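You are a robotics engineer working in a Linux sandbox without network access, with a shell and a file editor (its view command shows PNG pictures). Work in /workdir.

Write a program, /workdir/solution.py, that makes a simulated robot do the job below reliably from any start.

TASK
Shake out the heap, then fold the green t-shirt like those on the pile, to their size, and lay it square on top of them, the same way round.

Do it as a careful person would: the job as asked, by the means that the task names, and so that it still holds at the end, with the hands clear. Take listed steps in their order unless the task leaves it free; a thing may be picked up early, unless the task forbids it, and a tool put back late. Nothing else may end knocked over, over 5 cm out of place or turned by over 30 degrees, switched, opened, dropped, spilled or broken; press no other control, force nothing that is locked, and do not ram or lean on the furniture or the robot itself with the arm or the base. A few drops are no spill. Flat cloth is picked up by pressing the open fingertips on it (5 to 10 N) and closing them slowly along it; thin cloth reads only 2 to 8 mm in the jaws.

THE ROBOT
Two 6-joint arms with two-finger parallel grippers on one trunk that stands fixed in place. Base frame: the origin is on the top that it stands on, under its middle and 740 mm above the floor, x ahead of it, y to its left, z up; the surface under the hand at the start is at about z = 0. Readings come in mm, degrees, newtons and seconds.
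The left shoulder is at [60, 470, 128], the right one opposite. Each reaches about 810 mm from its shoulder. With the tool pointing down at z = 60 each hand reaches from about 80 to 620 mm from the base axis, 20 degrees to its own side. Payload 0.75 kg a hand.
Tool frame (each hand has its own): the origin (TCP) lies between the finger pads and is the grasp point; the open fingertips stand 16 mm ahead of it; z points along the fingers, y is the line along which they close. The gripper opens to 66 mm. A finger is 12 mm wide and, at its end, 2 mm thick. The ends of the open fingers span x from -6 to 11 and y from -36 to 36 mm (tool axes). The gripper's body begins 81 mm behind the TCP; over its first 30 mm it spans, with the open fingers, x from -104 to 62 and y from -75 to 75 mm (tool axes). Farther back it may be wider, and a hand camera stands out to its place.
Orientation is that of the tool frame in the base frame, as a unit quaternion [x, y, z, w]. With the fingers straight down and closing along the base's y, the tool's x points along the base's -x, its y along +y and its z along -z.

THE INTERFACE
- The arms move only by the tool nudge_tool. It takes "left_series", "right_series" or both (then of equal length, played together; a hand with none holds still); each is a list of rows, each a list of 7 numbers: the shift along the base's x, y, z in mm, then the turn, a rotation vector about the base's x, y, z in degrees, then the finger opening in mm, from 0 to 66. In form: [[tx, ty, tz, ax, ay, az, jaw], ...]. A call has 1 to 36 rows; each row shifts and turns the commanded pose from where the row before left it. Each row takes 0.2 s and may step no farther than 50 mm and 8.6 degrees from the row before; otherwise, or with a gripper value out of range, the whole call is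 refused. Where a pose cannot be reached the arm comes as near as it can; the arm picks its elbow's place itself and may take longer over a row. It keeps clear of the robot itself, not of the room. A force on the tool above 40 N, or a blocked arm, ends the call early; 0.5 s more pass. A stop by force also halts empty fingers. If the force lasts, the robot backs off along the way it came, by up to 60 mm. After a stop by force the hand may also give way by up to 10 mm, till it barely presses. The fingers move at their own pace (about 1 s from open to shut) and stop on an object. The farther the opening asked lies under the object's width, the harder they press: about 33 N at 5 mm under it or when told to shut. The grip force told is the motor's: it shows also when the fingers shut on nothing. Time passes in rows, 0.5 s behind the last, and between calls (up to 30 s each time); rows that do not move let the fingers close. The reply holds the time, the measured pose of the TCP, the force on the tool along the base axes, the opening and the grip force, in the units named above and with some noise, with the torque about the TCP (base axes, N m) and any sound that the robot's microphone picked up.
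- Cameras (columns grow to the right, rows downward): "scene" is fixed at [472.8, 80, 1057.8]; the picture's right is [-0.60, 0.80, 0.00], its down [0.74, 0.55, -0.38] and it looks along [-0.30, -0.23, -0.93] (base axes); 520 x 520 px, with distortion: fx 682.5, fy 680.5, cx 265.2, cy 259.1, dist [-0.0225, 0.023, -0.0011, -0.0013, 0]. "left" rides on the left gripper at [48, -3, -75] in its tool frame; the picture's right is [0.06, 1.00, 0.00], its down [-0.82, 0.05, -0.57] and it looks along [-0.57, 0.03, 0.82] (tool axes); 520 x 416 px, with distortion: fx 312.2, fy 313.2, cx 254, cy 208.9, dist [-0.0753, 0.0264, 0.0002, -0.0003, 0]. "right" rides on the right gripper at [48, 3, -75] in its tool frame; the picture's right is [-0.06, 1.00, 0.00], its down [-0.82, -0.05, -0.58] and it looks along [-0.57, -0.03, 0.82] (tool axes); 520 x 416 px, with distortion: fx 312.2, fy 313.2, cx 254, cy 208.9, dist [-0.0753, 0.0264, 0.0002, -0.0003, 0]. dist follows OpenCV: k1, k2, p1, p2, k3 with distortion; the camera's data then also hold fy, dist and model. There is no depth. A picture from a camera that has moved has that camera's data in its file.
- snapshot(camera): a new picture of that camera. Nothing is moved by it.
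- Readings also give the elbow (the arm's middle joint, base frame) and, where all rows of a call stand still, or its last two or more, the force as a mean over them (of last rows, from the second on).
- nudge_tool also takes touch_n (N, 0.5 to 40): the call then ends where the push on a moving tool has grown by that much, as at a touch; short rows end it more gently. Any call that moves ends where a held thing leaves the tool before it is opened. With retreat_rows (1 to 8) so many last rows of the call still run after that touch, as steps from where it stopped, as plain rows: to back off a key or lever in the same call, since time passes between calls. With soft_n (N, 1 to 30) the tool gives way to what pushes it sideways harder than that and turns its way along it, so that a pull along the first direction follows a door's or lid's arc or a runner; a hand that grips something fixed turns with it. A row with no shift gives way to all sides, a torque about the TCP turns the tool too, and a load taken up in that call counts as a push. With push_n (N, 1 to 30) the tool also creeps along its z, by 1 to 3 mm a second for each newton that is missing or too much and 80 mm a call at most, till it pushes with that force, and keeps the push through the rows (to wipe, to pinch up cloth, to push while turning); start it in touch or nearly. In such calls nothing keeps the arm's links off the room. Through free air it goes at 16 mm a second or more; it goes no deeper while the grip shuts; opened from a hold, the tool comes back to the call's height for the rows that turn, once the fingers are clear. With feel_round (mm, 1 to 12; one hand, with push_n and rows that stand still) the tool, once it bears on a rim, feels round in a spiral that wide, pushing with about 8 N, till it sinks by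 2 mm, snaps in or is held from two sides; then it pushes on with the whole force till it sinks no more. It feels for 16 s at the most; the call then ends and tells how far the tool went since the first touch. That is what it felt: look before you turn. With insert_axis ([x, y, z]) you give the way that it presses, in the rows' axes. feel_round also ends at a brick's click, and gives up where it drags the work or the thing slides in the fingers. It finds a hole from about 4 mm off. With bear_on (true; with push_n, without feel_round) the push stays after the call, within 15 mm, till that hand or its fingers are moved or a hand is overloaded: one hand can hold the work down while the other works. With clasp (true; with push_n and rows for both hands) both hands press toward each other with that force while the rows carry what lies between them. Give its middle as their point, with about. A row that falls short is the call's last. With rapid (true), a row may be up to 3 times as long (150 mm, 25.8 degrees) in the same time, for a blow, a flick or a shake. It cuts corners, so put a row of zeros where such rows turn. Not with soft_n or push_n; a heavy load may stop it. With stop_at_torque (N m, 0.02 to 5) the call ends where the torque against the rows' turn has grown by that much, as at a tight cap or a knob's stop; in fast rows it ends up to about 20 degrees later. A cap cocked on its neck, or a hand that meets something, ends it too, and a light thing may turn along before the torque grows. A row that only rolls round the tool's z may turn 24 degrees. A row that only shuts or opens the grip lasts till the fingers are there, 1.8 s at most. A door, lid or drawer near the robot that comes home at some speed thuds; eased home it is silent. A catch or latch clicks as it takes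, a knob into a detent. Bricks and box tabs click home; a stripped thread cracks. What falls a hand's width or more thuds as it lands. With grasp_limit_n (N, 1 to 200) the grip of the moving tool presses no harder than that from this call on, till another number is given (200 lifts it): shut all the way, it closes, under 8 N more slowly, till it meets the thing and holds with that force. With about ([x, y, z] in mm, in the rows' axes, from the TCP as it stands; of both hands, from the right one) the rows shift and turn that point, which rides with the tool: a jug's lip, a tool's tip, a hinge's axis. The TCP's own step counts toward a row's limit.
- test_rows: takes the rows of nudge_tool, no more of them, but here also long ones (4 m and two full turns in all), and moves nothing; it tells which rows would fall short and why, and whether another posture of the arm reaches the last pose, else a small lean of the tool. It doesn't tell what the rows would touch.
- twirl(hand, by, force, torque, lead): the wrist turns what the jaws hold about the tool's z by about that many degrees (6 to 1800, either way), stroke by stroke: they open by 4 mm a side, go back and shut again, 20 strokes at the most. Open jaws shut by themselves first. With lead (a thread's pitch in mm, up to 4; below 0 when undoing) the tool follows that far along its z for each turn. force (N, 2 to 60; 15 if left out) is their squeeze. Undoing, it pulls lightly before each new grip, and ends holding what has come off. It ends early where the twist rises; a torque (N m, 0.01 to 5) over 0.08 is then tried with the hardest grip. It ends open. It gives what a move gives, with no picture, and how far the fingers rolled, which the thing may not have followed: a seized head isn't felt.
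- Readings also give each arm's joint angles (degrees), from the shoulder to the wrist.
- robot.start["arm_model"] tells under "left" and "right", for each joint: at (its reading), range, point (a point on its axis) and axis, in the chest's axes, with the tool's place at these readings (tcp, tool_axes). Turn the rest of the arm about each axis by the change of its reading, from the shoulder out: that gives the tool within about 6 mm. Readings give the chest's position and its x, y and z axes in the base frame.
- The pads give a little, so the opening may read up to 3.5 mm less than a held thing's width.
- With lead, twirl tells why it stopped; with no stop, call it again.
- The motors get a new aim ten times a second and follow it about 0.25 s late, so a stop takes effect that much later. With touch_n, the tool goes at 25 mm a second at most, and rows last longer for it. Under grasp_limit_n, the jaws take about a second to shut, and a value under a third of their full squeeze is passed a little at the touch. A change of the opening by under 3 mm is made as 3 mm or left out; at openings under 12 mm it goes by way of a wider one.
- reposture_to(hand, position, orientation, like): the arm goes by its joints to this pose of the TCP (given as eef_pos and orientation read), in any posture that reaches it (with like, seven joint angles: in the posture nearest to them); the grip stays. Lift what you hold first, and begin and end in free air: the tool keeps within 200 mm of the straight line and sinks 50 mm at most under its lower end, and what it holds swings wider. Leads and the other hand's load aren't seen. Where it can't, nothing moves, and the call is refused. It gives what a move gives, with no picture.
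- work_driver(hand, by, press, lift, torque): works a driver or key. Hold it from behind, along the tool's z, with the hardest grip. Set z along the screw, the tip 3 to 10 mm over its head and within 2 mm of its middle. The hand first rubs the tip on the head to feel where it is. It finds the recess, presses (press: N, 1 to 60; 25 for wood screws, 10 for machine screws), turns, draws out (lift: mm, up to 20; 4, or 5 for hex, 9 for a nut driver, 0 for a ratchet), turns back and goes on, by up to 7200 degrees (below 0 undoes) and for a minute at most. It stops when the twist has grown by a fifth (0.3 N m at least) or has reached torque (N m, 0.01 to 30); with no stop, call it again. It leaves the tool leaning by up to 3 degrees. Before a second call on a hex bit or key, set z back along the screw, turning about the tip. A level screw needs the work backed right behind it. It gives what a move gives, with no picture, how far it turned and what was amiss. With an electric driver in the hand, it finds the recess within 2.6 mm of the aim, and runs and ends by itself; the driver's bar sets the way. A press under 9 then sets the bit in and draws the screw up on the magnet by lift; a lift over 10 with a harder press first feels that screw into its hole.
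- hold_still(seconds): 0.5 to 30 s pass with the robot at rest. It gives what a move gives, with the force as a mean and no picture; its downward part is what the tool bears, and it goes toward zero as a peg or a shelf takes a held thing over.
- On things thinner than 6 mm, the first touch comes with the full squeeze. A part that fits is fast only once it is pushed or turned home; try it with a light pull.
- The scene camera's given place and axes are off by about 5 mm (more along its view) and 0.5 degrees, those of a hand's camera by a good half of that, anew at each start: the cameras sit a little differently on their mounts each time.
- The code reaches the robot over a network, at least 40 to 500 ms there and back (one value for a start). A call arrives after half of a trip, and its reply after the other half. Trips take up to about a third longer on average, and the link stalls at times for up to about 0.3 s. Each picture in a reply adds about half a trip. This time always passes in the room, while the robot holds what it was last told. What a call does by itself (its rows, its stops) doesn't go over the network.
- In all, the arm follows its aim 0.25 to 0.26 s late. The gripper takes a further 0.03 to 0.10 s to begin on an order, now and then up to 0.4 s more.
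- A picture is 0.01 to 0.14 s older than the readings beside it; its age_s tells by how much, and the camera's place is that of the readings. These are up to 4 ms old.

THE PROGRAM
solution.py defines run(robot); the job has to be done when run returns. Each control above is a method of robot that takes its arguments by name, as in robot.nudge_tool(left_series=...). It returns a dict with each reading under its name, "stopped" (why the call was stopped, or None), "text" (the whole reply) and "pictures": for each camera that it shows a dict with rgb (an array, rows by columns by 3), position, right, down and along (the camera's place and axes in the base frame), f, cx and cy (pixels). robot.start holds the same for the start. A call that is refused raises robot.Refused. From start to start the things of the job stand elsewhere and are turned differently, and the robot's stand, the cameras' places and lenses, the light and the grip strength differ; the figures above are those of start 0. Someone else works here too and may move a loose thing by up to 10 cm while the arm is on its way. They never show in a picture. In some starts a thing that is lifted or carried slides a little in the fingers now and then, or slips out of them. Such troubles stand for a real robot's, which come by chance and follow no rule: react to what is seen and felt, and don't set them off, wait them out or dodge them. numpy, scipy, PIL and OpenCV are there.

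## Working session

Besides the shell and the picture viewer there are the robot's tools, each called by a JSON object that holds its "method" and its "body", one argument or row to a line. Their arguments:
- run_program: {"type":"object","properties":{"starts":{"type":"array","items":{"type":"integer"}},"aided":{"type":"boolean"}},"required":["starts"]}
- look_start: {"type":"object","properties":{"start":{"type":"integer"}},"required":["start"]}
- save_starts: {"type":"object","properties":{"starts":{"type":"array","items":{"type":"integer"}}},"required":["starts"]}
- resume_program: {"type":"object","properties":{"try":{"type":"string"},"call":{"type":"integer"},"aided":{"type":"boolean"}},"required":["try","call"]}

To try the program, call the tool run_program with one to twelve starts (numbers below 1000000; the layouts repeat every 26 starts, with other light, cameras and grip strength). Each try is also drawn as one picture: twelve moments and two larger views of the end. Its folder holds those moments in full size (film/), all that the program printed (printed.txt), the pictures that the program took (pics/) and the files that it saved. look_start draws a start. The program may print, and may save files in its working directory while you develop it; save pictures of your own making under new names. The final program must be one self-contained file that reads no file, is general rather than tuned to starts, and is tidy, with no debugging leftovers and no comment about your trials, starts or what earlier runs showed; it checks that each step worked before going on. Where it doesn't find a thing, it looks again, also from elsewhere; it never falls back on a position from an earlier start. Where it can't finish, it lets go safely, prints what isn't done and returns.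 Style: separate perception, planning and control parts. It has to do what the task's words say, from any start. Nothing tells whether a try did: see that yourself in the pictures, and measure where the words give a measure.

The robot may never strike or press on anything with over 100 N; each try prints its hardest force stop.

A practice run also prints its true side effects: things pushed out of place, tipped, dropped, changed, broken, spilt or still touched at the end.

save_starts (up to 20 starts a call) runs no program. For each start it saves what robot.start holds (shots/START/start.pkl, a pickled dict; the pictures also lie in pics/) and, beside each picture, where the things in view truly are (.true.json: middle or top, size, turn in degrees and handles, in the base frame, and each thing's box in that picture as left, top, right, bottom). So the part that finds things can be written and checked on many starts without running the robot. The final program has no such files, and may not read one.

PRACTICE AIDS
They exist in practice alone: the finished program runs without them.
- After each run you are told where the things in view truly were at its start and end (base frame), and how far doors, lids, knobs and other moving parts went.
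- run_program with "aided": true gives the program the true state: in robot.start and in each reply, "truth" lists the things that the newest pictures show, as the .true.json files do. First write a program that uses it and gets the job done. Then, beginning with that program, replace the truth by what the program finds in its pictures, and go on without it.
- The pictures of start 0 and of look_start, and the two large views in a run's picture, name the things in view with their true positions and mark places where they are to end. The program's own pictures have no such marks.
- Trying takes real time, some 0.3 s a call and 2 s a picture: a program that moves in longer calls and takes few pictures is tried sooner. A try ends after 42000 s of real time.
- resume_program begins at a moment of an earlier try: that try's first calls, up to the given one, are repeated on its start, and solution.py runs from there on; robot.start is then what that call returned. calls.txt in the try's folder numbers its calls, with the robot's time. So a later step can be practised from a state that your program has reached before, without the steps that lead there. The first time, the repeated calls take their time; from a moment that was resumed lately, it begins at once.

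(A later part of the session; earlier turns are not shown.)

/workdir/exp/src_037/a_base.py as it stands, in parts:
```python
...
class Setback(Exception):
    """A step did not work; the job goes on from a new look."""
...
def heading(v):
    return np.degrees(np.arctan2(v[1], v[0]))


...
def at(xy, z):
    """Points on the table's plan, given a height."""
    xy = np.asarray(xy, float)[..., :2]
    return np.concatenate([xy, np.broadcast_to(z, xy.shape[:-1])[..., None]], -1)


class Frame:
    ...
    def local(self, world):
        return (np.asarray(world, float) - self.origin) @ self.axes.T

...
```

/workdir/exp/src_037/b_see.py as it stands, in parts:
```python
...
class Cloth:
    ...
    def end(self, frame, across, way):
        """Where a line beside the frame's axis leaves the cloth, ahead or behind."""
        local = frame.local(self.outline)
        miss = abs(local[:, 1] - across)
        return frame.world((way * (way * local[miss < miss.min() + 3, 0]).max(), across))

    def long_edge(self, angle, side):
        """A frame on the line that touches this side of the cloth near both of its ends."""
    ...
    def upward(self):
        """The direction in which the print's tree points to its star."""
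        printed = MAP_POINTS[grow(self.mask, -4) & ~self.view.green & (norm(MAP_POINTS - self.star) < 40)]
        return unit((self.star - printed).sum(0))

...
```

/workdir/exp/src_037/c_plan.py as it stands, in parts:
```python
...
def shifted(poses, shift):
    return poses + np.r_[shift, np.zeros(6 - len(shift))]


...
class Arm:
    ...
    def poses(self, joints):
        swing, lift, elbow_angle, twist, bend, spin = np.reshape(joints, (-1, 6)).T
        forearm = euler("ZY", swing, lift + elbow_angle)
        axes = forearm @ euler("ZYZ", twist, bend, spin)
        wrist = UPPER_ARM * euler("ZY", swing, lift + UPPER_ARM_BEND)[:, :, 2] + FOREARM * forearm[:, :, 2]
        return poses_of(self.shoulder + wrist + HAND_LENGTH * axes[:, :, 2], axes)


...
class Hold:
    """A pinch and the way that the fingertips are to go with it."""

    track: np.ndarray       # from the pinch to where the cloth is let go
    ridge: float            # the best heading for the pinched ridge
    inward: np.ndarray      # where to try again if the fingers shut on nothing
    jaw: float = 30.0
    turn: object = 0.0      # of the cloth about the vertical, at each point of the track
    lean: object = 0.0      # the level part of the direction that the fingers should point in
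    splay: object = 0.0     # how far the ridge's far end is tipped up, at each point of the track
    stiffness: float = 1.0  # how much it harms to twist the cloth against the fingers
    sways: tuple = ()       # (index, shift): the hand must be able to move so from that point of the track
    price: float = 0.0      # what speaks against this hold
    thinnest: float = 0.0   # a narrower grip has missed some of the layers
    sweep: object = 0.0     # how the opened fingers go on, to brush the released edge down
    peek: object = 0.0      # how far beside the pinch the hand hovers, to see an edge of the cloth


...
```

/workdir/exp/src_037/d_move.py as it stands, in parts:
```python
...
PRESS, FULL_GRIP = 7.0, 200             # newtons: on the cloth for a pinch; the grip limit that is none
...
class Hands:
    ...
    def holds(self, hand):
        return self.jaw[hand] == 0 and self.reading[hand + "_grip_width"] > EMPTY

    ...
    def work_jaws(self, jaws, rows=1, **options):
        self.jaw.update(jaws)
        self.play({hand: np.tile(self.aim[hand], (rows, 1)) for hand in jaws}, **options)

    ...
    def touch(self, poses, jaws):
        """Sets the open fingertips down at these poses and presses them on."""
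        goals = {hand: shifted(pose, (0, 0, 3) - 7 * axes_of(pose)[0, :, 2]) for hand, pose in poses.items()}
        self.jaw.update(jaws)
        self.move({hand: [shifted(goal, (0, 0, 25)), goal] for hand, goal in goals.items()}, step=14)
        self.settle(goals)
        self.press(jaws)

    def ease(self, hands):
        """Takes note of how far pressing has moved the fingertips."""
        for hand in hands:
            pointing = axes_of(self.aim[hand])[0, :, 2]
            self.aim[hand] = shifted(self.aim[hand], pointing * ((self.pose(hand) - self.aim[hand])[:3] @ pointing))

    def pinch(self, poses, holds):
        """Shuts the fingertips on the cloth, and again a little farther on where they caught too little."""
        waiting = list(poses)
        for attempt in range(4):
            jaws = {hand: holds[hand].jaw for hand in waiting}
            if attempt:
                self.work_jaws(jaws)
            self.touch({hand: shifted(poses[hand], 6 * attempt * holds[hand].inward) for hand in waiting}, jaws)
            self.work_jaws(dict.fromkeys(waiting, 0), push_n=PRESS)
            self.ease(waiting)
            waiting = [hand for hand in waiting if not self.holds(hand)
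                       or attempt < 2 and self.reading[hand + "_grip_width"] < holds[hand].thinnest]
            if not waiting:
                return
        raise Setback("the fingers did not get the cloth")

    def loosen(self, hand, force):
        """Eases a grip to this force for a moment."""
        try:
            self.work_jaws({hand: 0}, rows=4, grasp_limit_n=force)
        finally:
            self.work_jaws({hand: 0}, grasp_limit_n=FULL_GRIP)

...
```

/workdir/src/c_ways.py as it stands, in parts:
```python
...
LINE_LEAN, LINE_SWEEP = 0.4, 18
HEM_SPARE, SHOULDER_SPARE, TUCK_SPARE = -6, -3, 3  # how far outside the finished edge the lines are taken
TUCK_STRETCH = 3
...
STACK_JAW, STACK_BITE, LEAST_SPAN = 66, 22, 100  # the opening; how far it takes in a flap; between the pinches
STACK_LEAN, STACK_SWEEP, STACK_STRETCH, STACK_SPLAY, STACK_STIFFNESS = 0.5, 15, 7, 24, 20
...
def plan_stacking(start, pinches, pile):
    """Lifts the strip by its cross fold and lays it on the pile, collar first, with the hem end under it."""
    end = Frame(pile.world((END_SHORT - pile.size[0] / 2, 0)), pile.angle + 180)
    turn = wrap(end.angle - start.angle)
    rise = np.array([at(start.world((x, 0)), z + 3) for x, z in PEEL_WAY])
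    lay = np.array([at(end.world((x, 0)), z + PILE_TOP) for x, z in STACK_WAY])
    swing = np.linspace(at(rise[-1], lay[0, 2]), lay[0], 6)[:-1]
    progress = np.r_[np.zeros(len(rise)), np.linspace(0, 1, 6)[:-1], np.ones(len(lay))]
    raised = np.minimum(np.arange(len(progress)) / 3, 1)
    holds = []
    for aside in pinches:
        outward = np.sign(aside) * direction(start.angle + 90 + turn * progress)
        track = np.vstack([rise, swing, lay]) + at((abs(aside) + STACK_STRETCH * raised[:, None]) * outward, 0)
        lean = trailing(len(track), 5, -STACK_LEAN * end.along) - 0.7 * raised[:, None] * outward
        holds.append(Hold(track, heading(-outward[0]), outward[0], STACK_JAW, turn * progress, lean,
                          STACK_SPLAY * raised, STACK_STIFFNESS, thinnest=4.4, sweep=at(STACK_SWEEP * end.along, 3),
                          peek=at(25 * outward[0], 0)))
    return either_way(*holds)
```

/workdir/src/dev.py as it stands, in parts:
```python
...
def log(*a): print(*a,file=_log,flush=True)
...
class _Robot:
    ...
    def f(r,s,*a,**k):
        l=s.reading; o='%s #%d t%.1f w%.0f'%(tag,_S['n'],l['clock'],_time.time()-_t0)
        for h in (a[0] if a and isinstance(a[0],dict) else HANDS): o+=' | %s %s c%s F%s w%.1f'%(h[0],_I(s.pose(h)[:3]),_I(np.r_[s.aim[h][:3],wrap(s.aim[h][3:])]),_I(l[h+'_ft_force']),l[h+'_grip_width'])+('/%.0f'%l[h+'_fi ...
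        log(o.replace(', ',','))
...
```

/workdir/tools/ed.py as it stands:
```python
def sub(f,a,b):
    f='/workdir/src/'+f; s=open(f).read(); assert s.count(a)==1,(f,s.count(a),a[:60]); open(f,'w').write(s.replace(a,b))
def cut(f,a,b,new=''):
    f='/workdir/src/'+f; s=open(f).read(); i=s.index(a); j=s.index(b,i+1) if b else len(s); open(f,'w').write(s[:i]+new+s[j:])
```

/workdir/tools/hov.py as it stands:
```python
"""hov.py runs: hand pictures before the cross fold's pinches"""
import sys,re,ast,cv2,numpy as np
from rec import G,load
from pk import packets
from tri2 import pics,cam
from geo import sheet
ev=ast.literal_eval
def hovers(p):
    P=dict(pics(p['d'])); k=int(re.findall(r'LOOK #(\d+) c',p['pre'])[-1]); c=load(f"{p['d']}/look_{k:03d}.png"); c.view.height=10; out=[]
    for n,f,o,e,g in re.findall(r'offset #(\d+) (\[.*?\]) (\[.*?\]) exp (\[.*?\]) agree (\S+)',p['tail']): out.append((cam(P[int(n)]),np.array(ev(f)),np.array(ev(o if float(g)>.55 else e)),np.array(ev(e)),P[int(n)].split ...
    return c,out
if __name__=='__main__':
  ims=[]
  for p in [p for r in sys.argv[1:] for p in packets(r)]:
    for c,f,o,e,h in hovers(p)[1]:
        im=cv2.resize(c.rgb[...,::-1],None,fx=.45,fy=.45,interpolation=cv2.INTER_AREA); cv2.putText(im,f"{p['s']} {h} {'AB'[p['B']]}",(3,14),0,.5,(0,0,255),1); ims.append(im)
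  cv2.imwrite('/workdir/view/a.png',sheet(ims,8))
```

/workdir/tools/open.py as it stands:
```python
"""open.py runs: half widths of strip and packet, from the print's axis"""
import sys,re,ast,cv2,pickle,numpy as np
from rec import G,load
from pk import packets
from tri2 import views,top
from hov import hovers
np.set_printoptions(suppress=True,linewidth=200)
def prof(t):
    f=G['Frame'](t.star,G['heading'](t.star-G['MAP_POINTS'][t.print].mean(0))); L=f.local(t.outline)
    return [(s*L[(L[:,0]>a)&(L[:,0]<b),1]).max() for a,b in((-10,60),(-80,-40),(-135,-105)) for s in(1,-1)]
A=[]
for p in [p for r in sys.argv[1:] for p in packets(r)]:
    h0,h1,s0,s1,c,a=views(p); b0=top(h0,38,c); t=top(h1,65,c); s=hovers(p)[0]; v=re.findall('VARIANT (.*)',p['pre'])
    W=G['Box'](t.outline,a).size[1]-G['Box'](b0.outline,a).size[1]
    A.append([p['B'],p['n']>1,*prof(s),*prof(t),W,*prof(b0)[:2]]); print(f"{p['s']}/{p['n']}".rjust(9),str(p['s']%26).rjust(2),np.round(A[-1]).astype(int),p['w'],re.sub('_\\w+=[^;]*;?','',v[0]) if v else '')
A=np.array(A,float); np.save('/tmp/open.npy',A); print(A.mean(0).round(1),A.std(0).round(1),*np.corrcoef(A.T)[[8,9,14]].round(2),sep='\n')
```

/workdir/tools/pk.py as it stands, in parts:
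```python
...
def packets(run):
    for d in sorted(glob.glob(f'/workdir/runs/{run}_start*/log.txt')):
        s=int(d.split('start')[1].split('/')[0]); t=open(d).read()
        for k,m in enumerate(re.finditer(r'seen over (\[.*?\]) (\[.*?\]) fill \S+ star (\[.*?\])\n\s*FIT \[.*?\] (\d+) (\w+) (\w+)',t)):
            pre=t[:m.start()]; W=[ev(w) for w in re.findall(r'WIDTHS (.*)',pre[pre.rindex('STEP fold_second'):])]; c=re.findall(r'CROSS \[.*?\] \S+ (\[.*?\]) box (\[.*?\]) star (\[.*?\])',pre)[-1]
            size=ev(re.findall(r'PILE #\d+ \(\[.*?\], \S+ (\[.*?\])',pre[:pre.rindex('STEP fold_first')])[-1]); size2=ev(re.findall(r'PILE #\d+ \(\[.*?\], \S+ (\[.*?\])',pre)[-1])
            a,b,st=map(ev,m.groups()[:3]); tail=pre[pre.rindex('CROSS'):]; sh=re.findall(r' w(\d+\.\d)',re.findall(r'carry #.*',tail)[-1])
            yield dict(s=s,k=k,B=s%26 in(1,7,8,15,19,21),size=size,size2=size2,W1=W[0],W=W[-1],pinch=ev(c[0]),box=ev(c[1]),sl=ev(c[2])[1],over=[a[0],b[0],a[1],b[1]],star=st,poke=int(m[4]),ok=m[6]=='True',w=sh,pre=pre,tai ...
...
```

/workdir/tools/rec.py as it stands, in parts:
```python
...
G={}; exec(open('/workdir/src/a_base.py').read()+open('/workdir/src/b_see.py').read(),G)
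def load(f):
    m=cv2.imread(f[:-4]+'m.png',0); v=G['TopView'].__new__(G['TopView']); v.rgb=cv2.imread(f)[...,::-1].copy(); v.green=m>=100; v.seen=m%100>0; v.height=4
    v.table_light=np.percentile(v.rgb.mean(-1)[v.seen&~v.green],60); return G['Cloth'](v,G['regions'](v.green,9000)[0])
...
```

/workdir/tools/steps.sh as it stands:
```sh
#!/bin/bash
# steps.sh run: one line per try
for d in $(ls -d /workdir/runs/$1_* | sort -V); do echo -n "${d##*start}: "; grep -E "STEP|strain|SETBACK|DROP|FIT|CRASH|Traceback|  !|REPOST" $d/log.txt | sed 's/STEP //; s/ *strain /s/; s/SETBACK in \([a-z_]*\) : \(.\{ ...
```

```bash
cd /workdir/tools; export OMP_NUM_THREADS=1; cat > _c.py <<'E'
import numpy as np
from pk import packets
np.set_printoptions(suppress=True,linewidth=200)
P=[p for r in('035','036','037','038') for p in packets(r)]; A=np.load('/tmp/open.npy')
hem=np.array([p['W'][0] if p['W'][0]>100 else 182 for p in P]); mid=np.array([p['W'][2] for p in P]); sh=A[:,2]+A[:,3]; w=np.array([[float(x) for x in p['w']] for p in P]); poke=np.array([p['poke'] for p in P])
F=dict(hem=hem,mid=mid,shL=A[:,2],shR=A[:,3],B=A[:,0],wmin=w.min(1),len=np.array([p['box'][0] for p in P]),span=np.array([p['pinch'][0]-p['pinch'][1] for p in P]))
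def reg(y,ks):
    X=np.c_[np.ones(len(y)),np.array([F[k]-F[k].mean() for k in ks]).T]; b=np.linalg.lstsq(X,y,rcond=None)[0]; r=y-X@b; se=np.sqrt(np.diag(np.linalg.inv(X.T@X))*r.var()*len(y)/(len(y)-X.shape[1]))
    print(*[f'{k} {v:.2f}±{e:.2f}' for k,v,e in zip(['c']+ks,b,se)],'sd',r.std().round(1))
for n,y in dict(W=A[:,14],shoulder=A[:,8]+A[:,9],L=A[:,8],R=A[:,9],foldend=A[:,12]+A[:,13],poke=poke).items():
    print(n); reg(y,['hem','mid','shL','shR','B','wmin']); reg(y,['hem','shL','shR'])
E
python3 _c.py
```

```text
W
c 23.55±1.25 hem -0.25±0.17 mid 0.23±0.25 shL 0.11±0.27 shR 0.36±0.21 B -6.98±3.15 wmin -1.50±1.55 sd 9.0
c 23.55±1.31 hem -0.14±0.15 shL 0.23±0.24 shR 0.40±0.10 sd 9.7
shoulder
c 204.93±1.25 hem -0.22±0.17 mid 0.23±0.25 shL 0.26±0.27 shR 0.49±0.21 B -9.15±3.13 wmin -2.68±1.54 sd 9.0
c 204.93±1.37 hem -0.12±0.15 shL 0.38±0.26 shR 0.50±0.11 sd 10.2
L
c 98.49±1.30 hem -0.07±0.18 mid -0.02±0.26 shL 0.93±0.28 shR -0.17±0.22 B 6.44±3.26 wmin -0.86±1.61 sd 9.4
c 98.49±1.32 hem -0.15±0.15 shL 0.98±0.25 shR -0.04±0.10 sd 9.8
R
c 106.44±1.65 hem -0.16±0.23 mid 0.24±0.34 shL -0.67±0.36 shR 0.66±0.27 B -15.59±4.15 wmin -1.82±2.05 sd 11.9
c 106.44±1.86 hem 0.03±0.21 shL -0.60±0.35 shR 0.54±0.14 sd 13.8
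foldend
c 181.28±0.98 hem 0.12±0.13 mid 0.66±0.20 shL 0.34±0.21 shR 0.21±0.16 B 3.03±2.45 wmin -2.19±1.21 sd 7.0
c 181.28±1.12 hem 0.25±0.13 shL 0.78±0.21 shR 0.74±0.09 sd 8.3
poke
c 12.03±0.29 hem 0.02±0.04 mid -0.11±0.06 shL 0.18±0.06 shR 0.11±0.05 B -1.51±0.72 wmin -0.53±0.35 sd 2.1
c 12.03±0.30 hem -0.01±0.03 shL 0.12±0.06 shR 0.02±0.02 sd 2.2
```

```bash
cd /workdir/tools; export OMP_NUM_THREADS=1; cat > _e.py <<'E'
from ed import *
cut('d_move.py','    def pinch(self','    def loosen(','''    def pinch(self, poses, holds):
        """Shuts the fingertips on the cloth, and again a little farther on where they caught too little."""
        waiting = {hand: holds[hand].thicker for hand in poses}
        for attempt in range(4):
            jaws = {hand: holds[hand].jaw for hand in waiting}
            if attempt:
                self.work_jaws(jaws)
            self.touch({h: shifted(poses[h], 6 * attempt * way * holds[h].inward) for h, way in waiting.items()}, jaws)
            self.work_jaws(dict.fromkeys(waiting, 0), push_n=PRESS)
            self.ease(waiting)
            waiting = {hand: way if self.holds(hand) else 1 for hand, way in waiting.items() if not self.holds(hand)
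                       or attempt < 2 and self.reading[hand + "_grip_width"] < holds[hand].thinnest}
            if not waiting:
                return
        raise Setback("the fingers did not get the cloth")

''')
sub('c_plan.py','''    sweep: object = 0.0     # how the opened''','''    thicker: int = 1        # whether more layers are to be had inward, or outward (-1)
    sweep: object = 0.0     # how the opened''')
sub('c_ways.py','''        holds.append(Hold(track, heading(-outward[0]), outward[0], STACK_JAW, turn * progress, lean,
                          STACK_SPLAY * raised, STACK_STIFFNESS, thinnest=4.4, sweep=at(STACK_SWEEP * end.along, 3),
                          peek=at(25 * outward[0], 0)))''','''        holds.append(Hold(track, heading(-outward[0]), -outward[0], STACK_JAW, turn * progress, lean,
                          STACK_SPLAY * raised, STACK_STIFFNESS, thinnest=4.4, thicker=-1,
                          sweep=at(STACK_SWEEP * end.along, 3), peek=at(25 * outward[0], 0)))''')
sub('c_ways.py','TUCK_SPARE = -6, -3, 3 ','TUCK_SPARE = -1, -9, 3 ')
E
python3 _e.py; grep -n "inward" ../src/*.py | grep -v "^../src/c_ways\|b_see"; python3 make.py; (python3 fake.py 0 2>&1 | tail -4 | cut -c1-200) & (python3 fake.py 21 2>&1 | tail -4 | cut -c1-200); wait; python3 -c "
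import random; random.seed(3901)
L=[1,8,15,21,3,9,10,12,17,20,23,24]
print([26*random.randrange(11600,15000)+l for l in L])"; python3 make.py hash 'ATTEMPTS=1;_LIMIT=2000;SHOULDER_SPARE=-9' 'ATTEMPTS=1;_LIMIT=2000;SHOULDER_SPARE=-13'
```

```text
../src/c_plan.py:100:    inward: np.ndarray      # where to try again if the fingers shut on nothing
../src/c_plan.py:109:    thicker: int = 1        # whether more layers are to be had inward, or outward (-1)
../src/d_move.py:144:            self.touch({h: shifted(poses[h], 6 * attempt * way * holds[h].inward) for h, way in waiting.items()}, jaws)
[]
0 t 180 cpu 29 slack -12 gap 32 pushed ['FAKE slack left -12.0 [409. 397.  10. -84.  -0.  11.]', 'FAKE slack left -12.0 [423. 137.  10. -90.  -0. -11.]']
21 t 137 cpu 30 slack -2 gap 22 plan_stacking []
[389845, 326386, 350287, 338463, 303553, 359173, 372434, 377870, 337471, 384846, 351933, 303704]
[]
```

{"method": "run_program", "body": {
  "starts": [389845,326386,350287,338463,303553,359173,372434,377870,337471,384846,351933,303704]
}}

```text
start 389845: the program ran to its end; ended at 229 s after 112 calls; force stops 0; side effects: none; picture: runs/039_start389845/film.png
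truly, at the start (base frame, mm): green t-shirt middle [160.0, 97.0, 32.0], its own corners (two of the hem, then the upper outer ends) [[81.0, 105.0, 1.0], [154.0, 101.0, 1.0], [193.0, -8.0, 1.0], [118.0, 181.0, 1.0]], the middle of its top edge [239.0, 61.0, 5.0], 21% lying open; folded green t-shirt middle [80.0, -240.0, 39.0], turned -100.0 degrees; folded green t-shirt middle [90.0, -241.0, 18.0], turned -103.0 degrees; pile board middle [86.0, -236.0, 4.0], turned -101.0 degrees
truly, at the end (base frame, mm): green t-shirt middle [55.0, -236.0, 65.0], its own corners (two of the hem, then the upper outer ends) [[139.0, -209.0, 62.0], [107.0, -297.0, 60.0], [113.0, -236.0, 55.0], [121.0, -254.0, 73.0]], the middle of its top edge [175.0, -241.0, 54.0], 30% lying open; folded green t-shirt middle [80.0, -240.0, 39.0], turned -100.0 degrees; folded green t-shirt middle [90.0, -240.0, 18.0], turned -103.0 degrees; pile board middle [86.0, -236.0, 4.0], turned -101.0 degrees

start 326386: the program ran to its end; ended at 215 s after 103 calls; force stops 0; side effects: none; picture: runs/039_start326386/film.png
truly, at the start (base frame, mm): green t-shirt middle [215.0, 146.0, 32.0], its own corners (two of the hem, then the upper outer ends) [[137.0, 137.0, 1.0], [209.0, 149.0, 1.0], [271.0, 51.0, 1.0], [156.0, 219.0, 1.0]], the middle of its top edge [301.0, 129.0, 5.0], 21% lying open; advent wreath leaflet middle [293.0, -821.0, 93.0], turned -92.0 degrees
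truly, at the end (base frame, mm): green t-shirt middle [9.0, -199.0, 65.0], its own corners (two of the hem, then the upper outer ends) [[83.0, -149.0, 56.0], [92.0, -263.0, 55.0], [23.0, -197.0, 62.0], [74.0, -216.0, 64.0]], the middle of its top edge [117.0, -185.0, 51.0], 26% lying open; folded green t-shirt middle [32.0, -204.0, 39.0], turned -82.0 degrees; advent wreath leaflet middle [293.0, -821.0, 93.0], turned -92.0 degrees; folded green t-shirt middle [44.0, -193.0, 18.0], turned -85.0 degrees; pile board middle [37.0, -199.0, 4.0], turned -84.0 degrees

start 350287: the program ran to its end; ended at 310 s after 119 calls; force stops 0; side effects: none; picture: runs/039_start350287/film.png
truly, at the start (base frame, mm): green t-shirt middle [270.0, 158.0, 32.0], its own corners (two of the hem, then the upper outer ends) [[203.0, 116.0, 1.0], [263.0, 158.0, 1.0], [362.0, 96.0, 1.0], [185.0, 198.0, 1.0]], the middle of its top edge [354.0, 180.0, 5.0], 21% lying open; folded green t-shirt middle [167.0, -267.0, 39.0], turned -94.0 degrees; folded green t-shirt middle [177.0, -269.0, 18.0], turned -97.0 degrees; pile board middle [173.0, -263.0, 4.0], turned -95.0 degrees; advent wreath leaflet middle [448.0, -786.0, 93.0], turned -84.0 degrees
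truly, at the end (base frame, mm): green t-shirt middle [165.0, -257.0, 68.0], its own corners (two of the hem, then the upper outer ends) [[214.0, -204.0, 61.0], [225.0, -317.0, 58.0], [210.0, -245.0, 59.0], [220.0, -290.0, 74.0]], the middle of its top edge [287.0, -266.0, 48.0], 28% lying open; folded green t-shirt middle [167.0, -267.0, 39.0], turned -94.0 degrees; folded green t-shirt middle [177.0, -269.0, 18.0], turned -97.0 degrees; pile board middle [173.0, -263.0, 4.0], turned -95.0 degrees; advent wreath leaflet middle [448.0, -786.0, 93.0], turned -84.0 degrees

start 338463: the program ran to its end; ended at 209 s after 101 calls; force stops 0; side effects: none; picture: runs/039_start338463/film.png
truly, at the start (base frame, mm): green t-shirt middle [171.0, 190.0, 32.0], its own corners (two of the hem, then the upper outer ends) [[93.0, 178.0, 1.0], [164.0, 193.0, 1.0], [230.0, 97.0, 1.0], [109.0, 262.0, 1.0]], the middle of its top edge [257.0, 176.0, 5.0], 20% lying open; advent wreath leaflet middle [301.0, -812.0, 93.0], turned -87.0 degrees; folded green t-shirt middle [53.0, -236.0, 39.0], turned -81.0 degrees
truly, at the end (base frame, mm): green t-shirt middle [40.0, -241.0, 63.0], its own corners (two of the hem, then the upper outer ends) [[106.0, -175.0, 66.0], [84.0, -323.0, 64.0], [119.0, -238.0, 54.0], [95.0, -259.0, 68.0]], the middle of its top edge [160.0, -207.0, 47.0], 30% lying open; folded green t-shirt middle [45.0, -246.0, 39.0], turned -85.0 degrees; folded green t-shirt middle [55.0, -240.0, 18.0], turned -88.0 degrees; pile board middle [57.0, -231.0, 4.0], turned -83.0 degrees; advent wreath leaflet middle [301.0, -812.0, 93.0], turned -87.0 degrees

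start 303553: the program ran to its end; ended at 146 s after 74 calls; force stops 0; side effects: none; picture: runs/039_start303553/film.png
truly, at the start (base frame, mm): green t-shirt middle [308.0, -178.0, 32.0], its own corners (two of the hem, then the upper outer ends) [[387.0, -178.0, 1.0], [315.0, -182.0, 1.0], [265.0, -77.0, 1.0], [358.0, -258.0, 1.0]], the middle of its top edge [226.0, -151.0, 5.0], 21% lying open; folded green t-shirt middle [341.0, 308.0, 39.0], turned 98.0 degrees; folded green t-shirt middle [329.0, 297.0, 18.0], turned 96.0 degrees; pile board middle [336.0, 303.0, 4.0], turned 97.0 degrees
truly, at the end (base frame, mm): green t-shirt middle [233.0, -115.0, 9.0], its own corners (two of the hem, then the upper outer ends) [[275.0, 112.0, 2.0], [181.0, 112.0, 2.0], [302.0, -208.0, 1.0], [203.0, -230.0, 5.0]], the middle of its top edge [228.0, -310.0, 2.0], 47% lying open; folded green t-shirt middle [341.0, 308.0, 39.0], turned 98.0 degrees; folded green t-shirt middle [329.0, 297.0, 18.0], turned 96.0 degrees; pile board middle [336.0, 303.0, 4.0], turned 97.0 degrees
Starting over: a side did not fold straight
Not done: the shirt does not lie neatly folded on the pile

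start 359173: the program ran to its end; ended at 211 s after 108 calls; force stops 0; side effects: none; picture: runs/039_start359173/film.png
truly, at the start (base frame, mm): green t-shirt middle [86.0, -184.0, 32.0], its own corners (two of the hem, then the upper outer ends) [[165.0, -178.0, 1.0], [92.0, -187.0, 1.0], [34.0, -86.0, 1.0], [142.0, -260.0, 1.0]], the middle of its top edge [1.0, -163.0, 5.0], 20% lying open; folded green t-shirt middle [329.0, 292.0, 39.0], turned 85.0 degrees; folded green t-shirt middle [319.0, 290.0, 18.0], turned 82.0 degrees; pile board middle [323.0, 288.0, 4.0], turned 83.0 degrees
truly, at the end (base frame, mm): green t-shirt middle [324.0, 283.0, 68.0], its own corners (two of the hem, then the upper outer ends) [[237.0, 242.0, 60.0], [281.0, 376.0, 75.0], [268.0, 274.0, 63.0], [277.0, 312.0, 84.0]], the middle of its top edge [214.0, 285.0, 49.0], 27% lying open; folded green t-shirt middle [330.0, 292.0, 39.0], turned 85.0 degrees; folded green t-shirt middle [319.0, 289.0, 18.0], turned 82.0 degrees; pile board middle [323.0, 288.0, 4.0], turned 83.0 degrees

start 372434: the program ran to its end; ended at 240 s after 133 calls; force stops 0; side effects: none; picture: runs/039_start372434/film.png
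truly, at the start (base frame, mm): green t-shirt middle [233.0, -76.0, 32.0], its own corners (two of the hem, then the upper outer ends) [[312.0, -89.0, 1.0], [239.0, -81.0, 1.0], [207.0, 31.0, 1.0], [270.0, -163.0, 1.0]], the middle of its top edge [157.0, -36.0, 5.0], 20% lying open; folded green t-shirt middle [346.0, 314.0, 39.0], turned 88.0 degrees; folded green t-shirt middle [334.0, 309.0, 18.0], turned 85.0 degrees; pile board middle [341.0, 309.0, 4.0], turned 87.0 degrees
truly, at the end (base frame, mm): green t-shirt middle [339.0, 297.0, 71.0], its own corners (two of the hem, then the upper outer ends) [[278.0, 235.0, 56.0], [264.0, 372.0, 56.0], [269.0, 288.0, 51.0], [303.0, 344.0, 81.0]], the middle of its top edge [230.0, 316.0, 49.0], 25% lying open; folded green t-shirt middle [345.0, 301.0, 39.0], turned 88.0 degrees; folded green t-shirt middle [333.0, 296.0, 18.0], turned 85.0 degrees; pile board middle [340.0, 297.0, 4.0], turned 86.0 degrees

start 377870: the program ran to its end; ended at 243 s after 110 calls; force stops 0; side effects: none; picture: runs/039_start377870/film.png
truly, at the start (base frame, mm): green t-shirt middle [187.0, -74.0, 32.0], its own corners (two of the hem, then the upper outer ends) [[266.0, -73.0, 1.0], [193.0, -78.0, 1.0], [142.0, 27.0, 1.0], [238.0, -153.0, 1.0]], the middle of its top edge [104.0, -48.0, 5.0], 21% lying open; folded green t-shirt middle [347.0, 259.0, 39.0], turned 83.0 degrees; folded green t-shirt middle [337.0, 263.0, 18.0], turned 80.0 degrees; pile board middle [341.0, 255.0, 4.0], turned 82.0 degrees
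truly, at the end (base frame, mm): green t-shirt middle [354.0, 258.0, 67.0], its own corners (two of the hem, then the upper outer ends) [[298.0, 213.0, 70.0], [281.0, 307.0, 53.0], [325.0, 233.0, 71.0], [292.0, 287.0, 76.0]], the middle of its top edge [243.0, 277.0, 51.0], 27% lying open; folded green t-shirt middle [347.0, 259.0, 39.0], turned 83.0 degrees; folded green t-shirt middle [337.0, 263.0, 18.0], turned 80.0 degrees; pile board middle [341.0, 255.0, 4.0], turned 82.0 degrees

start 337471: the program ran to its end; ended at 202 s after 105 calls; force stops 0; side effects: none; picture: runs/039_start337471/film.png
truly, at the start (base frame, mm): green t-shirt middle [220.0, -133.0, 32.0], its own corners (two of the hem, then the upper outer ends) [[295.0, -107.0, 1.0], [228.0, -134.0, 1.0], [146.0, -51.0, 1.0], [294.0, -192.0, 1.0]], the middle of its top edge [134.0, -134.0, 5.0], 20% lying open; folded green t-shirt middle [302.0, 280.0, 39.0], turned 87.0 degrees; folded green t-shirt middle [292.0, 281.0, 18.0], turned 85.0 degrees; pile board middle [296.0, 275.0, 4.0], turned 86.0 degrees
truly, at the end (base frame, mm): green t-shirt middle [303.0, 276.0, 66.0], its own corners (two of the hem, then the upper outer ends) [[218.0, 229.0, 52.0], [236.0, 339.0, 65.0], [272.0, 266.0, 57.0], [245.0, 299.0, 66.0]], the middle of its top edge [195.0, 271.0, 51.0], 28% lying open; folded green t-shirt middle [303.0, 279.0, 39.0], turned 88.0 degrees; folded green t-shirt middle [292.0, 280.0, 18.0], turned 85.0 degrees; pile board middle [296.0, 275.0, 4.0], turned 86.0 degrees

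start 384846: the program ran to its end; ended at 146 s after 80 calls; force stops 0; side effects: none; picture: runs/039_start384846/film.png
truly, at the start (base frame, mm): green t-shirt middle [199.0, -159.0, 32.0], its own corners (two of the hem, then the upper outer ends) [[278.0, -156.0, 1.0], [206.0, -163.0, 1.0], [152.0, -60.0, 1.0], [252.0, -237.0, 1.0]], the middle of its top edge [116.0, -135.0, 5.0], 21% lying open; folded green t-shirt middle [341.0, 348.0, 39.0], turned 108.0 degrees; folded green t-shirt middle [332.0, 335.0, 18.0], turned 105.0 degrees; pile board middle [337.0, 342.0, 4.0], turned 107.0 degrees
truly, at the end (base frame, mm): green t-shirt middle [218.0, -115.0, 9.0], its own corners (two of the hem, then the upper outer ends) [[275.0, 116.0, 2.0], [176.0, 110.0, 2.0], [283.0, -197.0, 7.0], [196.0, -216.0, 11.0]], the middle of its top edge [214.0, -312.0, 2.0], 47% lying open; folded green t-shirt middle [341.0, 348.0, 39.0], turned 108.0 degrees; folded green t-shirt middle [332.0, 335.0, 18.0], turned 105.0 degrees; pile board middle [337.0, 342.0, 4.0], turned 107.0 degrees
Starting over: a side did not fold straight
Not done: the shirt does not lie neatly folded on the pile

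start 351933: the program ran to its end; ended at 266 s after 119 calls; force stops 0; side effects: none; picture: runs/039_start351933/film.png
truly, at the start (base frame, mm): green t-shirt middle [210.0, -136.0, 32.0], its own corners (two of the hem, then the upper outer ends) [[289.0, -142.0, 1.0], [216.0, -141.0, 1.0], [174.0, -32.0, 1.0], [254.0, -220.0, 1.0]], the middle of its top edge [129.0, -103.0, 5.0], 21% lying open; folded green t-shirt middle [278.0, 294.0, 39.0], turned 81.0 degrees; folded green t-shirt middle [268.0, 296.0, 18.0], turned 78.0 degrees; pile board middle [272.0, 291.0, 4.0], turned 80.0 degrees
truly, at the end (base frame, mm): green t-shirt middle [281.0, 285.0, 66.0], its own corners (two of the hem, then the upper outer ends) [[206.0, 253.0, 55.0], [222.0, 358.0, 55.0], [255.0, 287.0, 64.0], [206.0, 318.0, 61.0]], the middle of its top edge [161.0, 310.0, 47.0], 28% lying open; folded green t-shirt middle [278.0, 294.0, 39.0], turned 81.0 degrees; folded green t-shirt middle [268.0, 296.0, 18.0], turned 78.0 degrees; pile board middle [272.0, 291.0, 4.0], turned 80.0 degrees

start 303704: the program ran to its end; ended at 235 s after 114 calls; force stops 0; side effects: none; picture: runs/039_start303704/film.png
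truly, at the start (base frame, mm): green t-shirt middle [128.0, -160.0, 32.0], its own corners (two of the hem, then the upper outer ends) [[206.0, -174.0, 1.0], [133.0, -165.0, 1.0], [102.0, -53.0, 1.0], [164.0, -247.0, 1.0]], the middle of its top edge [51.0, -119.0, 5.0], 21% lying open; folded green t-shirt middle [363.0, 242.0, 39.0], turned 82.0 degrees; folded green t-shirt middle [353.0, 241.0, 18.0], turned 80.0 degrees; pile board middle [357.0, 238.0, 4.0], turned 81.0 degrees
truly, at the end (base frame, mm): green t-shirt middle [374.0, 245.0, 64.0], its own corners (two of the hem, then the upper outer ends) [[295.0, 165.0, 56.0], [311.0, 311.0, 57.0], [320.0, 242.0, 62.0], [308.0, 280.0, 69.0]], the middle of its top edge [257.0, 250.0, 51.0], 29% lying open; folded green t-shirt middle [363.0, 241.0, 39.0], turned 83.0 degrees; folded green t-shirt middle [353.0, 241.0, 18.0], turned 80.0 degrees; pile board middle [357.0, 238.0, 4.0], turned 81.0 degrees
Starting over: the shirt does not lie neatly on the pile
Not done: the shirt does not lie neatly folded on the pile
```

```bash
cd /workdir/tools; export OMP_NUM_THREADS=1; ./steps.sh 039 | grep . | sed 's/!check_pile([^)]*)//g;s/ATTEMPTS=1;_LIMIT=2000;//'; python3 pk.py 039; python3 fit2.py 039; python3 open.py 039 | head -14 | cut -c1-100
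```

```text
303553: S F1 s-1 s4 F2 stack !folded_so_far(a side did not fold straight)  
303704: S F1 s1 s6 F2 stack   FIT [1, -1] 14 True False   
326386: S F1 s-1 s4 F2 stack   FIT [-4, 1] 10 True True 
337471: S F1 s-0 s5 F2 stack   FIT [1, 3] 10 True True 
338463: S F1 s2 s6 F2 stack   FIT [1, -6] 9 True True 
350287: S F1 s-1 s-2 F2 stack   FIT [3, 1] 13 True True 
351933: S F1 s7 s9 F2 stack   FIT [3, 5] 10 True True 
359173: S F1 s4 s9 F2 stack   FIT [4, 3] 15 True True 
372434: S F1 s-1 s54 s6 F2 stack push_pile   FIT [5, -2] 13 True True push_pile 
377870: S F1 s-2 s46 s3 F2 stack   FIT [1, 3] 12 True True 
384846: S F1 s-5 s6 F2 stack !folded_so_far(a side did not fold straight)  
389845: S F1 s-5 s0 F2 stack   FIT [-6, 2] 13 True True 
303704/1 A 24 [223,180] [218,179] [170,162,158,152,156] [52,-48] -9 [5.7,5.3] [8,4,15,18] [31,5] 14 NO
337471/1 A 17 [220,182] [220,180] [192,178,176,170,166] [53,-47] -4 [6.2,5.6] [4,-6,16,6] [41,9] 10 ok
351933/1 A 23 [226,187] [226,188] [191,171,159,152,150] [47,-53] 0 [6.8,4.4] [10,-1,15,-8] [56,2] 10 ok
359173/1 A 9 [219,181] [221,181] [186,174,164,160,160] [44,-56] 6 [5.6,3.8] [12,-8,15,4] [42,8] 15 ok
372434/1 A 10 [220,182] [220,182] [172,156,146,148,154] [55,-45] 9 [5.2,4.9] [17,-9,-1,8] [47,-2] 13 ok
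377870/1 A 12 [221,182] [222,182] [176,168,154,152,152] [49,-51] 9 [6.7,5.1] [3,1,11,2] [36,-9] 12 ok
326386/1 B 8 [216,179] [217,179] [190,178,174,170,170] [52,-48] -1 [4.9,6.0] [-6,13,6,3] [20,2] 10 ok
338463/1 B 21 [219,181] [218,181] [194,186,180,176,166] [60,-43] -14 [5.9,3.4] [3,0,2,22] [42,9] 9 ok
350287/1 B 15 [219,181] [219,181] [183,167,149,154,155] [54,-46] 13 [6.7,5.5] [17,7,9,4] [43,-9] 13 ok
389845/1 B 1 [221,184] [221,186] [170,168,166,166,174] [55,-45] -9 [6.6,7.6] [-5,19,14,9] [29,9] 13 ok
377870/1 12 up 1 ax 0 ax0 -0 bx 2 L 4 W 12 fill 87 foot 227 True
303704/1 24 up 1 ax -1 ax0 -1 bx 2 L 11 W 34 fill 82 foot 246 False
350287/1 15 up 3 ax 0 ax0 -1 bx 4 L 17 W 15 fill 83 foot 147 True
351933/1 23 up 3 ax 0 ax0 -1 bx 0 L 8 W 7 fill 89 foot 140 True
359173/1 9 up 1 ax 1 ax0 -0 bx 5 L 3 W 18 fill 84 foot 201 True
389845/1 1 up 3 ax 1 ax0 -1 bx 3 L 13 W 22 fill 86 foot 128 True
338463/1 21 up 9 ax 4 ax0 1 bx 1 L 3 W 24 fill 87 foot 124 True
326386/1 8 up 3 ax -2 ax0 1 bx -3 L 5 W 7 fill 89 foot 181 True
337471/1 17 up 3 ax 3 ax0 -1 bx 2 L -7 W 19 fill 88 foot 159 True
372434/1 10 up -3 ax -6 ax0 -0 bx -5 L 6 W 7 fill 86 foot 218 True
 303704/1 24 [  0   0  77  82  73  84  75  83 100 113  81 104  77  91  34  88  92] ['5.7', '5.3'] AT
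 326386/1  8 [ 1  0 86 94 79 94 76 99 92 94 90 92 89 91  7 91 88] ['4.9', '6.0'] ATTEMPTS=1;SHOULDER
 337471/1 17 [  0   0  82  89  78  94  78  97  97 106  90 100  82  93  19  92  93] ['6.2', '5.6'] AT
 338463/1 21 [  1   0  76  97  77 100  80 100  80 111  84 118  90 103  24  91  89] ['5.9', '3.4'] AT
 350287/1 15 [  1   0  85  72  90  74  75  73 108  85 106  71  96  67  15  92  89] ['6.7', '5.5'] AT
 351933/1 23 [  0   0  79  74  73  80  76  82 108  86 102  86  92  83   7  95  94] ['6.8', '4.4'] AT
 359173/1  9 [  0   0  87  81  79  85  78  85  98 100  91  94  82  83  18  92  89] ['5.6', '3.8'] AT
 372434/1 10 [ 0  0 80 75 84 74 77 73 95 94 87 84 80 86  7 92 90] ['5.2', '4.9'] ATTEMPTS=1;SHOULDER
 377870/1 12 [  0   0  88  71  84  75  82  74 110  84  98  81  92  78  12  91  91] ['6.7', '5.1'] AT
 389845/1  1 [  1   0  77  97  76  94  74  92  98 111  89 106  85  97  22  93  93] ['6.6', '7.6'] AT
[ 0.4  0.  81.8 83.2 79.2 85.2 76.9 86.  98.4 98.5 92.  93.6 86.5 87.1 16.4 91.5 90.7]
[ 0.5  0.   4.3  9.6  5.   9.2  2.3 10.1  8.5 10.8  7.5 13.   5.9  9.6  8.2  1.7  1.9]
[-0.39   nan  0.43 -0.78  0.31 -0.76 -0.14 -0.73  1.   -0.66  0.73 -0.76  0.29 -0.81 -0.25  0.26  0.
[ 0.15   nan -0.65  0.76 -0.58  0.73 -0.13  0.63 -0.66  1.   -0.85  0.91 -0.64  0.81  0.79 -0.4   0.
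numpy/lib/_function_base_impl.py:3065: RuntimeWarning: invalid value encountered in divide
  c /= stddev[:, None]
numpy/lib/_function_base_impl.py:3066: RuntimeWarning: invalid value encountered in divide
  c /= stddev[None, :]
```

View /workdir/view/b.png

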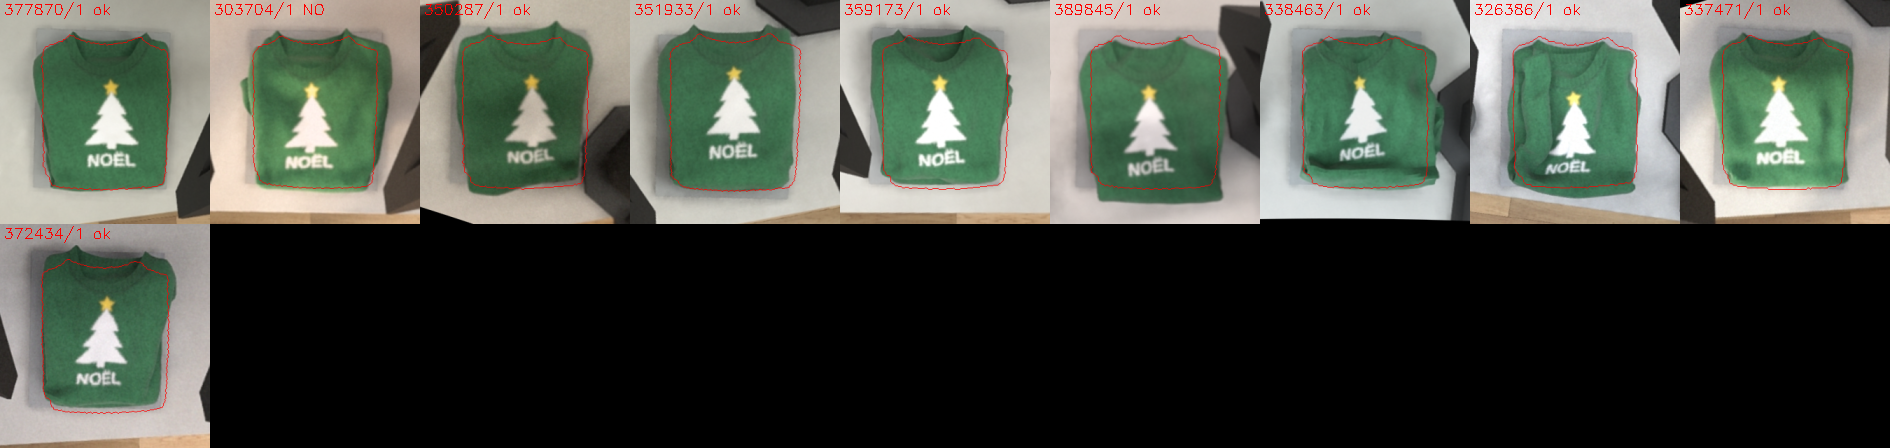

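```bash
cd /workdir/tools; export OMP_NUM_THREADS=1; for d in ../runs/039*; do echo $d $(grep -o "SHOULDER_SPARE=.*" $d/log.txt); done; cat > _c.py <<'E'
import re,glob,cv2,numpy as np
from rec import G,load
ims=[]
for s in(303553,384846):
    d=f'/workdir/runs/039_start{s}'; t=open(d+'/log.txt').read()
    for k in re.findall(r'LOOK #(\d+) c',t)[-3:]:
        c=load(f'{d}/look_{int(k):03d}.png'); ims.append(cv2.imread(f'{d}/look_{int(k):03d}.png')[60:400,60:340])
    e=c.long_edge(-90,-1); l,w=np.ptp(e.local(c.outline),axis=0); print(s,l,w,G['area'](c.mask)/l/w,G['area'](c.print),c.upward(),[round(np.ptp([f.local(c.end(f,0,w))[0] for w in(1,-1)])) for f in [G['Frame'](c.star+x*e.along,e.angle+90) for x in(-320,-230,-140,-60,20)]])
cv2.imwrite('/workdir/view/a.png',np.hstack(ims))
E
python3 _c.py; sed -n '/CROSS/,$p' ../runs/039_start338463/log.txt | grep -v blocked | cut -c1-200 | tail -32
```

```text
../runs/039_start303553 SHOULDER_SPARE=-9
../runs/039_start303704 SHOULDER_SPARE=-9
../runs/039_start326386 SHOULDER_SPARE=-9
../runs/039_start337471 SHOULDER_SPARE=-9
../runs/039_start338463 SHOULDER_SPARE=-9
../runs/039_start350287 SHOULDER_SPARE=-9
../runs/039_start351933 SHOULDER_SPARE=-13
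../runs/039_start359173 SHOULDER_SPARE=-9
../runs/039_start372434 SHOULDER_SPARE=-13
../runs/039_start377870 SHOULDER_SPARE=-9
../runs/039_start384846 SHOULDER_SPARE=-13
../runs/039_start389845 SHOULDER_SPARE=-9
303553 437.2441754506482 193.78267243985212 0.7934347504049359 4532.0 [ 0.0194289  -0.99981124] [193, 169, 148, 149, 147]
384846 438.84827090698303 193.96781226564875 0.8138394622380388 4724.0 [ 0.01406746 -0.99990105] [188, 170, 154, 150, 150]
  plan cost 148.2 cpu 2.7 ('l', [311, 82, 178, 0, 44], [-42, -197, -125, -24, 72]) ('r', [208, 86, -2, 0, 22], [-22, -311, 115, 48, 23])
  offset #70 [336, 81] [0, 22] exp [8, 22] agree 0.96 
  offset #71 [183, 87] [18, 10] exp [8, 8] agree 0.87 
settle #73 t162.4 w1480 | l [317,62,6] c[316,55,11,178,0,44] F[-8,9,4] w66.0 | r [185,74,6] c[191,78,12,-2,0,22] F[-2,-10,3] w65.7
press #74 t163.5 w1501 | l [317,61,6] c[316,55,11,178,0,44] F[8,-5,9] w66.0 | r [186,75,5] c[191,78,12,-2,0,22] F[-2,-9,6] w65.7
  shut #75 t169.1 w1611 | l [312,58,5] c[316,55,11,178,0,44] F[7,-6,11] w6.8/18 | r [191,79,4] c[191,78,12,-2,0,22] F[-2,-2,8] w6.8/4
carry #76 t175.3 w1754 | l [158,-158,301] c[160,-161,319,-80,0,57] F[0,8,-4] w6.2 | r [184,-277,311] c[180,-276,318,100,36,35] F[0,1,1] w3.7
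carry #77 t176.8 w1776 | l [156,-163,298] c[161,-164,309,-80,-12,57] F[0,-2,3] w6.2 | r [178,-277,290] c[176,-275,297,100,48,46] F[0,0,3] w3.4
carry #78 t177.6 w1787 | l [160,-162,286] c[165,-162,303,-80,-12,57] F[-1,-4,3] w6.2 | r [179,-276,289] c[178,-275,296,100,48,46] F[-2,0,0] w3.4
carry #79 t178.4 w1799 | l [159,-161,284] c[164,-160,308,-80,-12,57] F[-1,2,-3] w6.2 | r [179,-276,289] c[178,-275,297,100,48,46] F[-3,0,-1] w3.4
carry #80 t179.3 w1811 | l [159,-162,285] c[163,-161,303,-80,-18,57] F[1,-4,2] w6.2 | r [179,-276,280] c[177,-275,286,100,48,46] F[1,0,2] w3.4
carry #81 t180.1 w1822 | l [160,-161,276] c[161,-160,297,-80,-18,57] F[2,-6,2] w6.2 | r [178,-276,277] c[176,-275,283,100,48,46] F[1,1,3] w3.4
carry #82 t180.9 w1831 | l [152,-162,266] c[158,-161,287,-80,-24,57] F[2,-7,2] w6.2 | r [177,-276,265] c[174,-276,270,100,48,46] F[0,0,2] w3.4
carry #83 t181.9 w1844 | l [151,-162,262] c[156,-161,280,-80,-28,57] F[0,-4,2] w6.2 | r [172,-277,255] c[168,-277,262,100,52,46] F[0,2,3] w3.4
carry #84 t182.8 w1855 | l [146,-162,254] c[151,-163,267,-80,-32,57] F[0,-2,2] w6.2 | r [166,-278,249] c[163,-278,255,100,56,46] F[0,1,1] w3.4
carry #85 t183.6 w1868 | l [142,-164,245] c[147,-165,256,-80,-36,57] F[-1,0,3] w6.2 | r [161,-279,241] c[159,-279,247,100,60,46] F[0,0,1] w3.4
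carry #86 t184.4 w1882 | l [136,-165,235] c[139,-166,245,-80,-40,57] F[0,0,2] w6.2 | r [156,-280,233] c[153,-280,239,100,60,46] F[3,2,1] w3.4
carry #87 t185.2 w1892 | l [131,-166,226] c[131,-168,236,-80,-44,57] F[1,1,2] w6.2 | r [148,-282,224] c[145,-281,231,100,60,46] F[4,1,1] w3.4
carry #88 t186.0 w1903 | l [122,-168,219] c[121,-170,228,-80,-48,57] F[1,0,2] w6.2 | r [141,-283,217] c[137,-282,224,100,60,46] F[5,1,0] w3.4
carry #89 t186.9 w1914 | l [104,-171,200] c[103,-172,210,-80,-54,57] F[0,0,3] w6.2 | r [126,-286,200] c[122,-285,206,100,60,46] F[4,1,0] w3.4
carry #90 t187.7 w1928 | l [90,-173,183] c[89,-175,193,-80,-60,57] F[-1,-1,2] w6.2 | r [111,-288,182] c[105,-287,188,100,60,46] F[4,0,0] w3.4
carry #91 t188.7 w1949 | l [54,-179,147] c[55,-181,157,-80,-60,57] F[0,-1,2] w6.2 | r [76,-293,146] c[70,-293,151,100,60,46] F[4,0,-1] w3.4
carry #92 t189.9 w1975 | l [23,-182,103] c[21,-187,119,-95,-48,56] F[0,7,1] w6.2 | r [40,-300,108] c[35,-300,113,100,60,35] F[1,0,3] w3.4
carry #93 t190.8 w1990 | l [19,-185,108] c[18,-191,125,-95,-48,56] F[0,6,1] w6.2 | r [40,-301,107] c[36,-300,113,100,60,35] F[0,0,2] w3.4
carry #94 t192.1 w2012 | l [-6,-192,88] c[-8,-196,101,-95,-48,56] F[0,3,2] w6.2 | r [12,-306,84] c[9,-304,89,115,48,34] F[2,1,-1] w3.4
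carry #95 t193.3 w2043 | l [-23,-194,72] c[-29,-199,84,-110,-36,65] F[0,9,4] w5.9 | r [-5,-308,70] c[-10,-307,75,115,48,34] F[4,0,2] w3.4
let_go #97 t197.3 w2124 | l [-46,-184,131] c[-42,-186,157,-125,-24,72] F[0,-9,-3] w18.3 | r [-15,-327,141] c[-17,-323,148,115,60,12] F[-2,-4,-2] w15.5
STEP check_pile
TOP #99 pile None
     seen over [3, 2] [0, 22] fill 0.87 star [42, 9]
     FIT [1, -6] 9 True True print 4308.0
END #101 pile None
```

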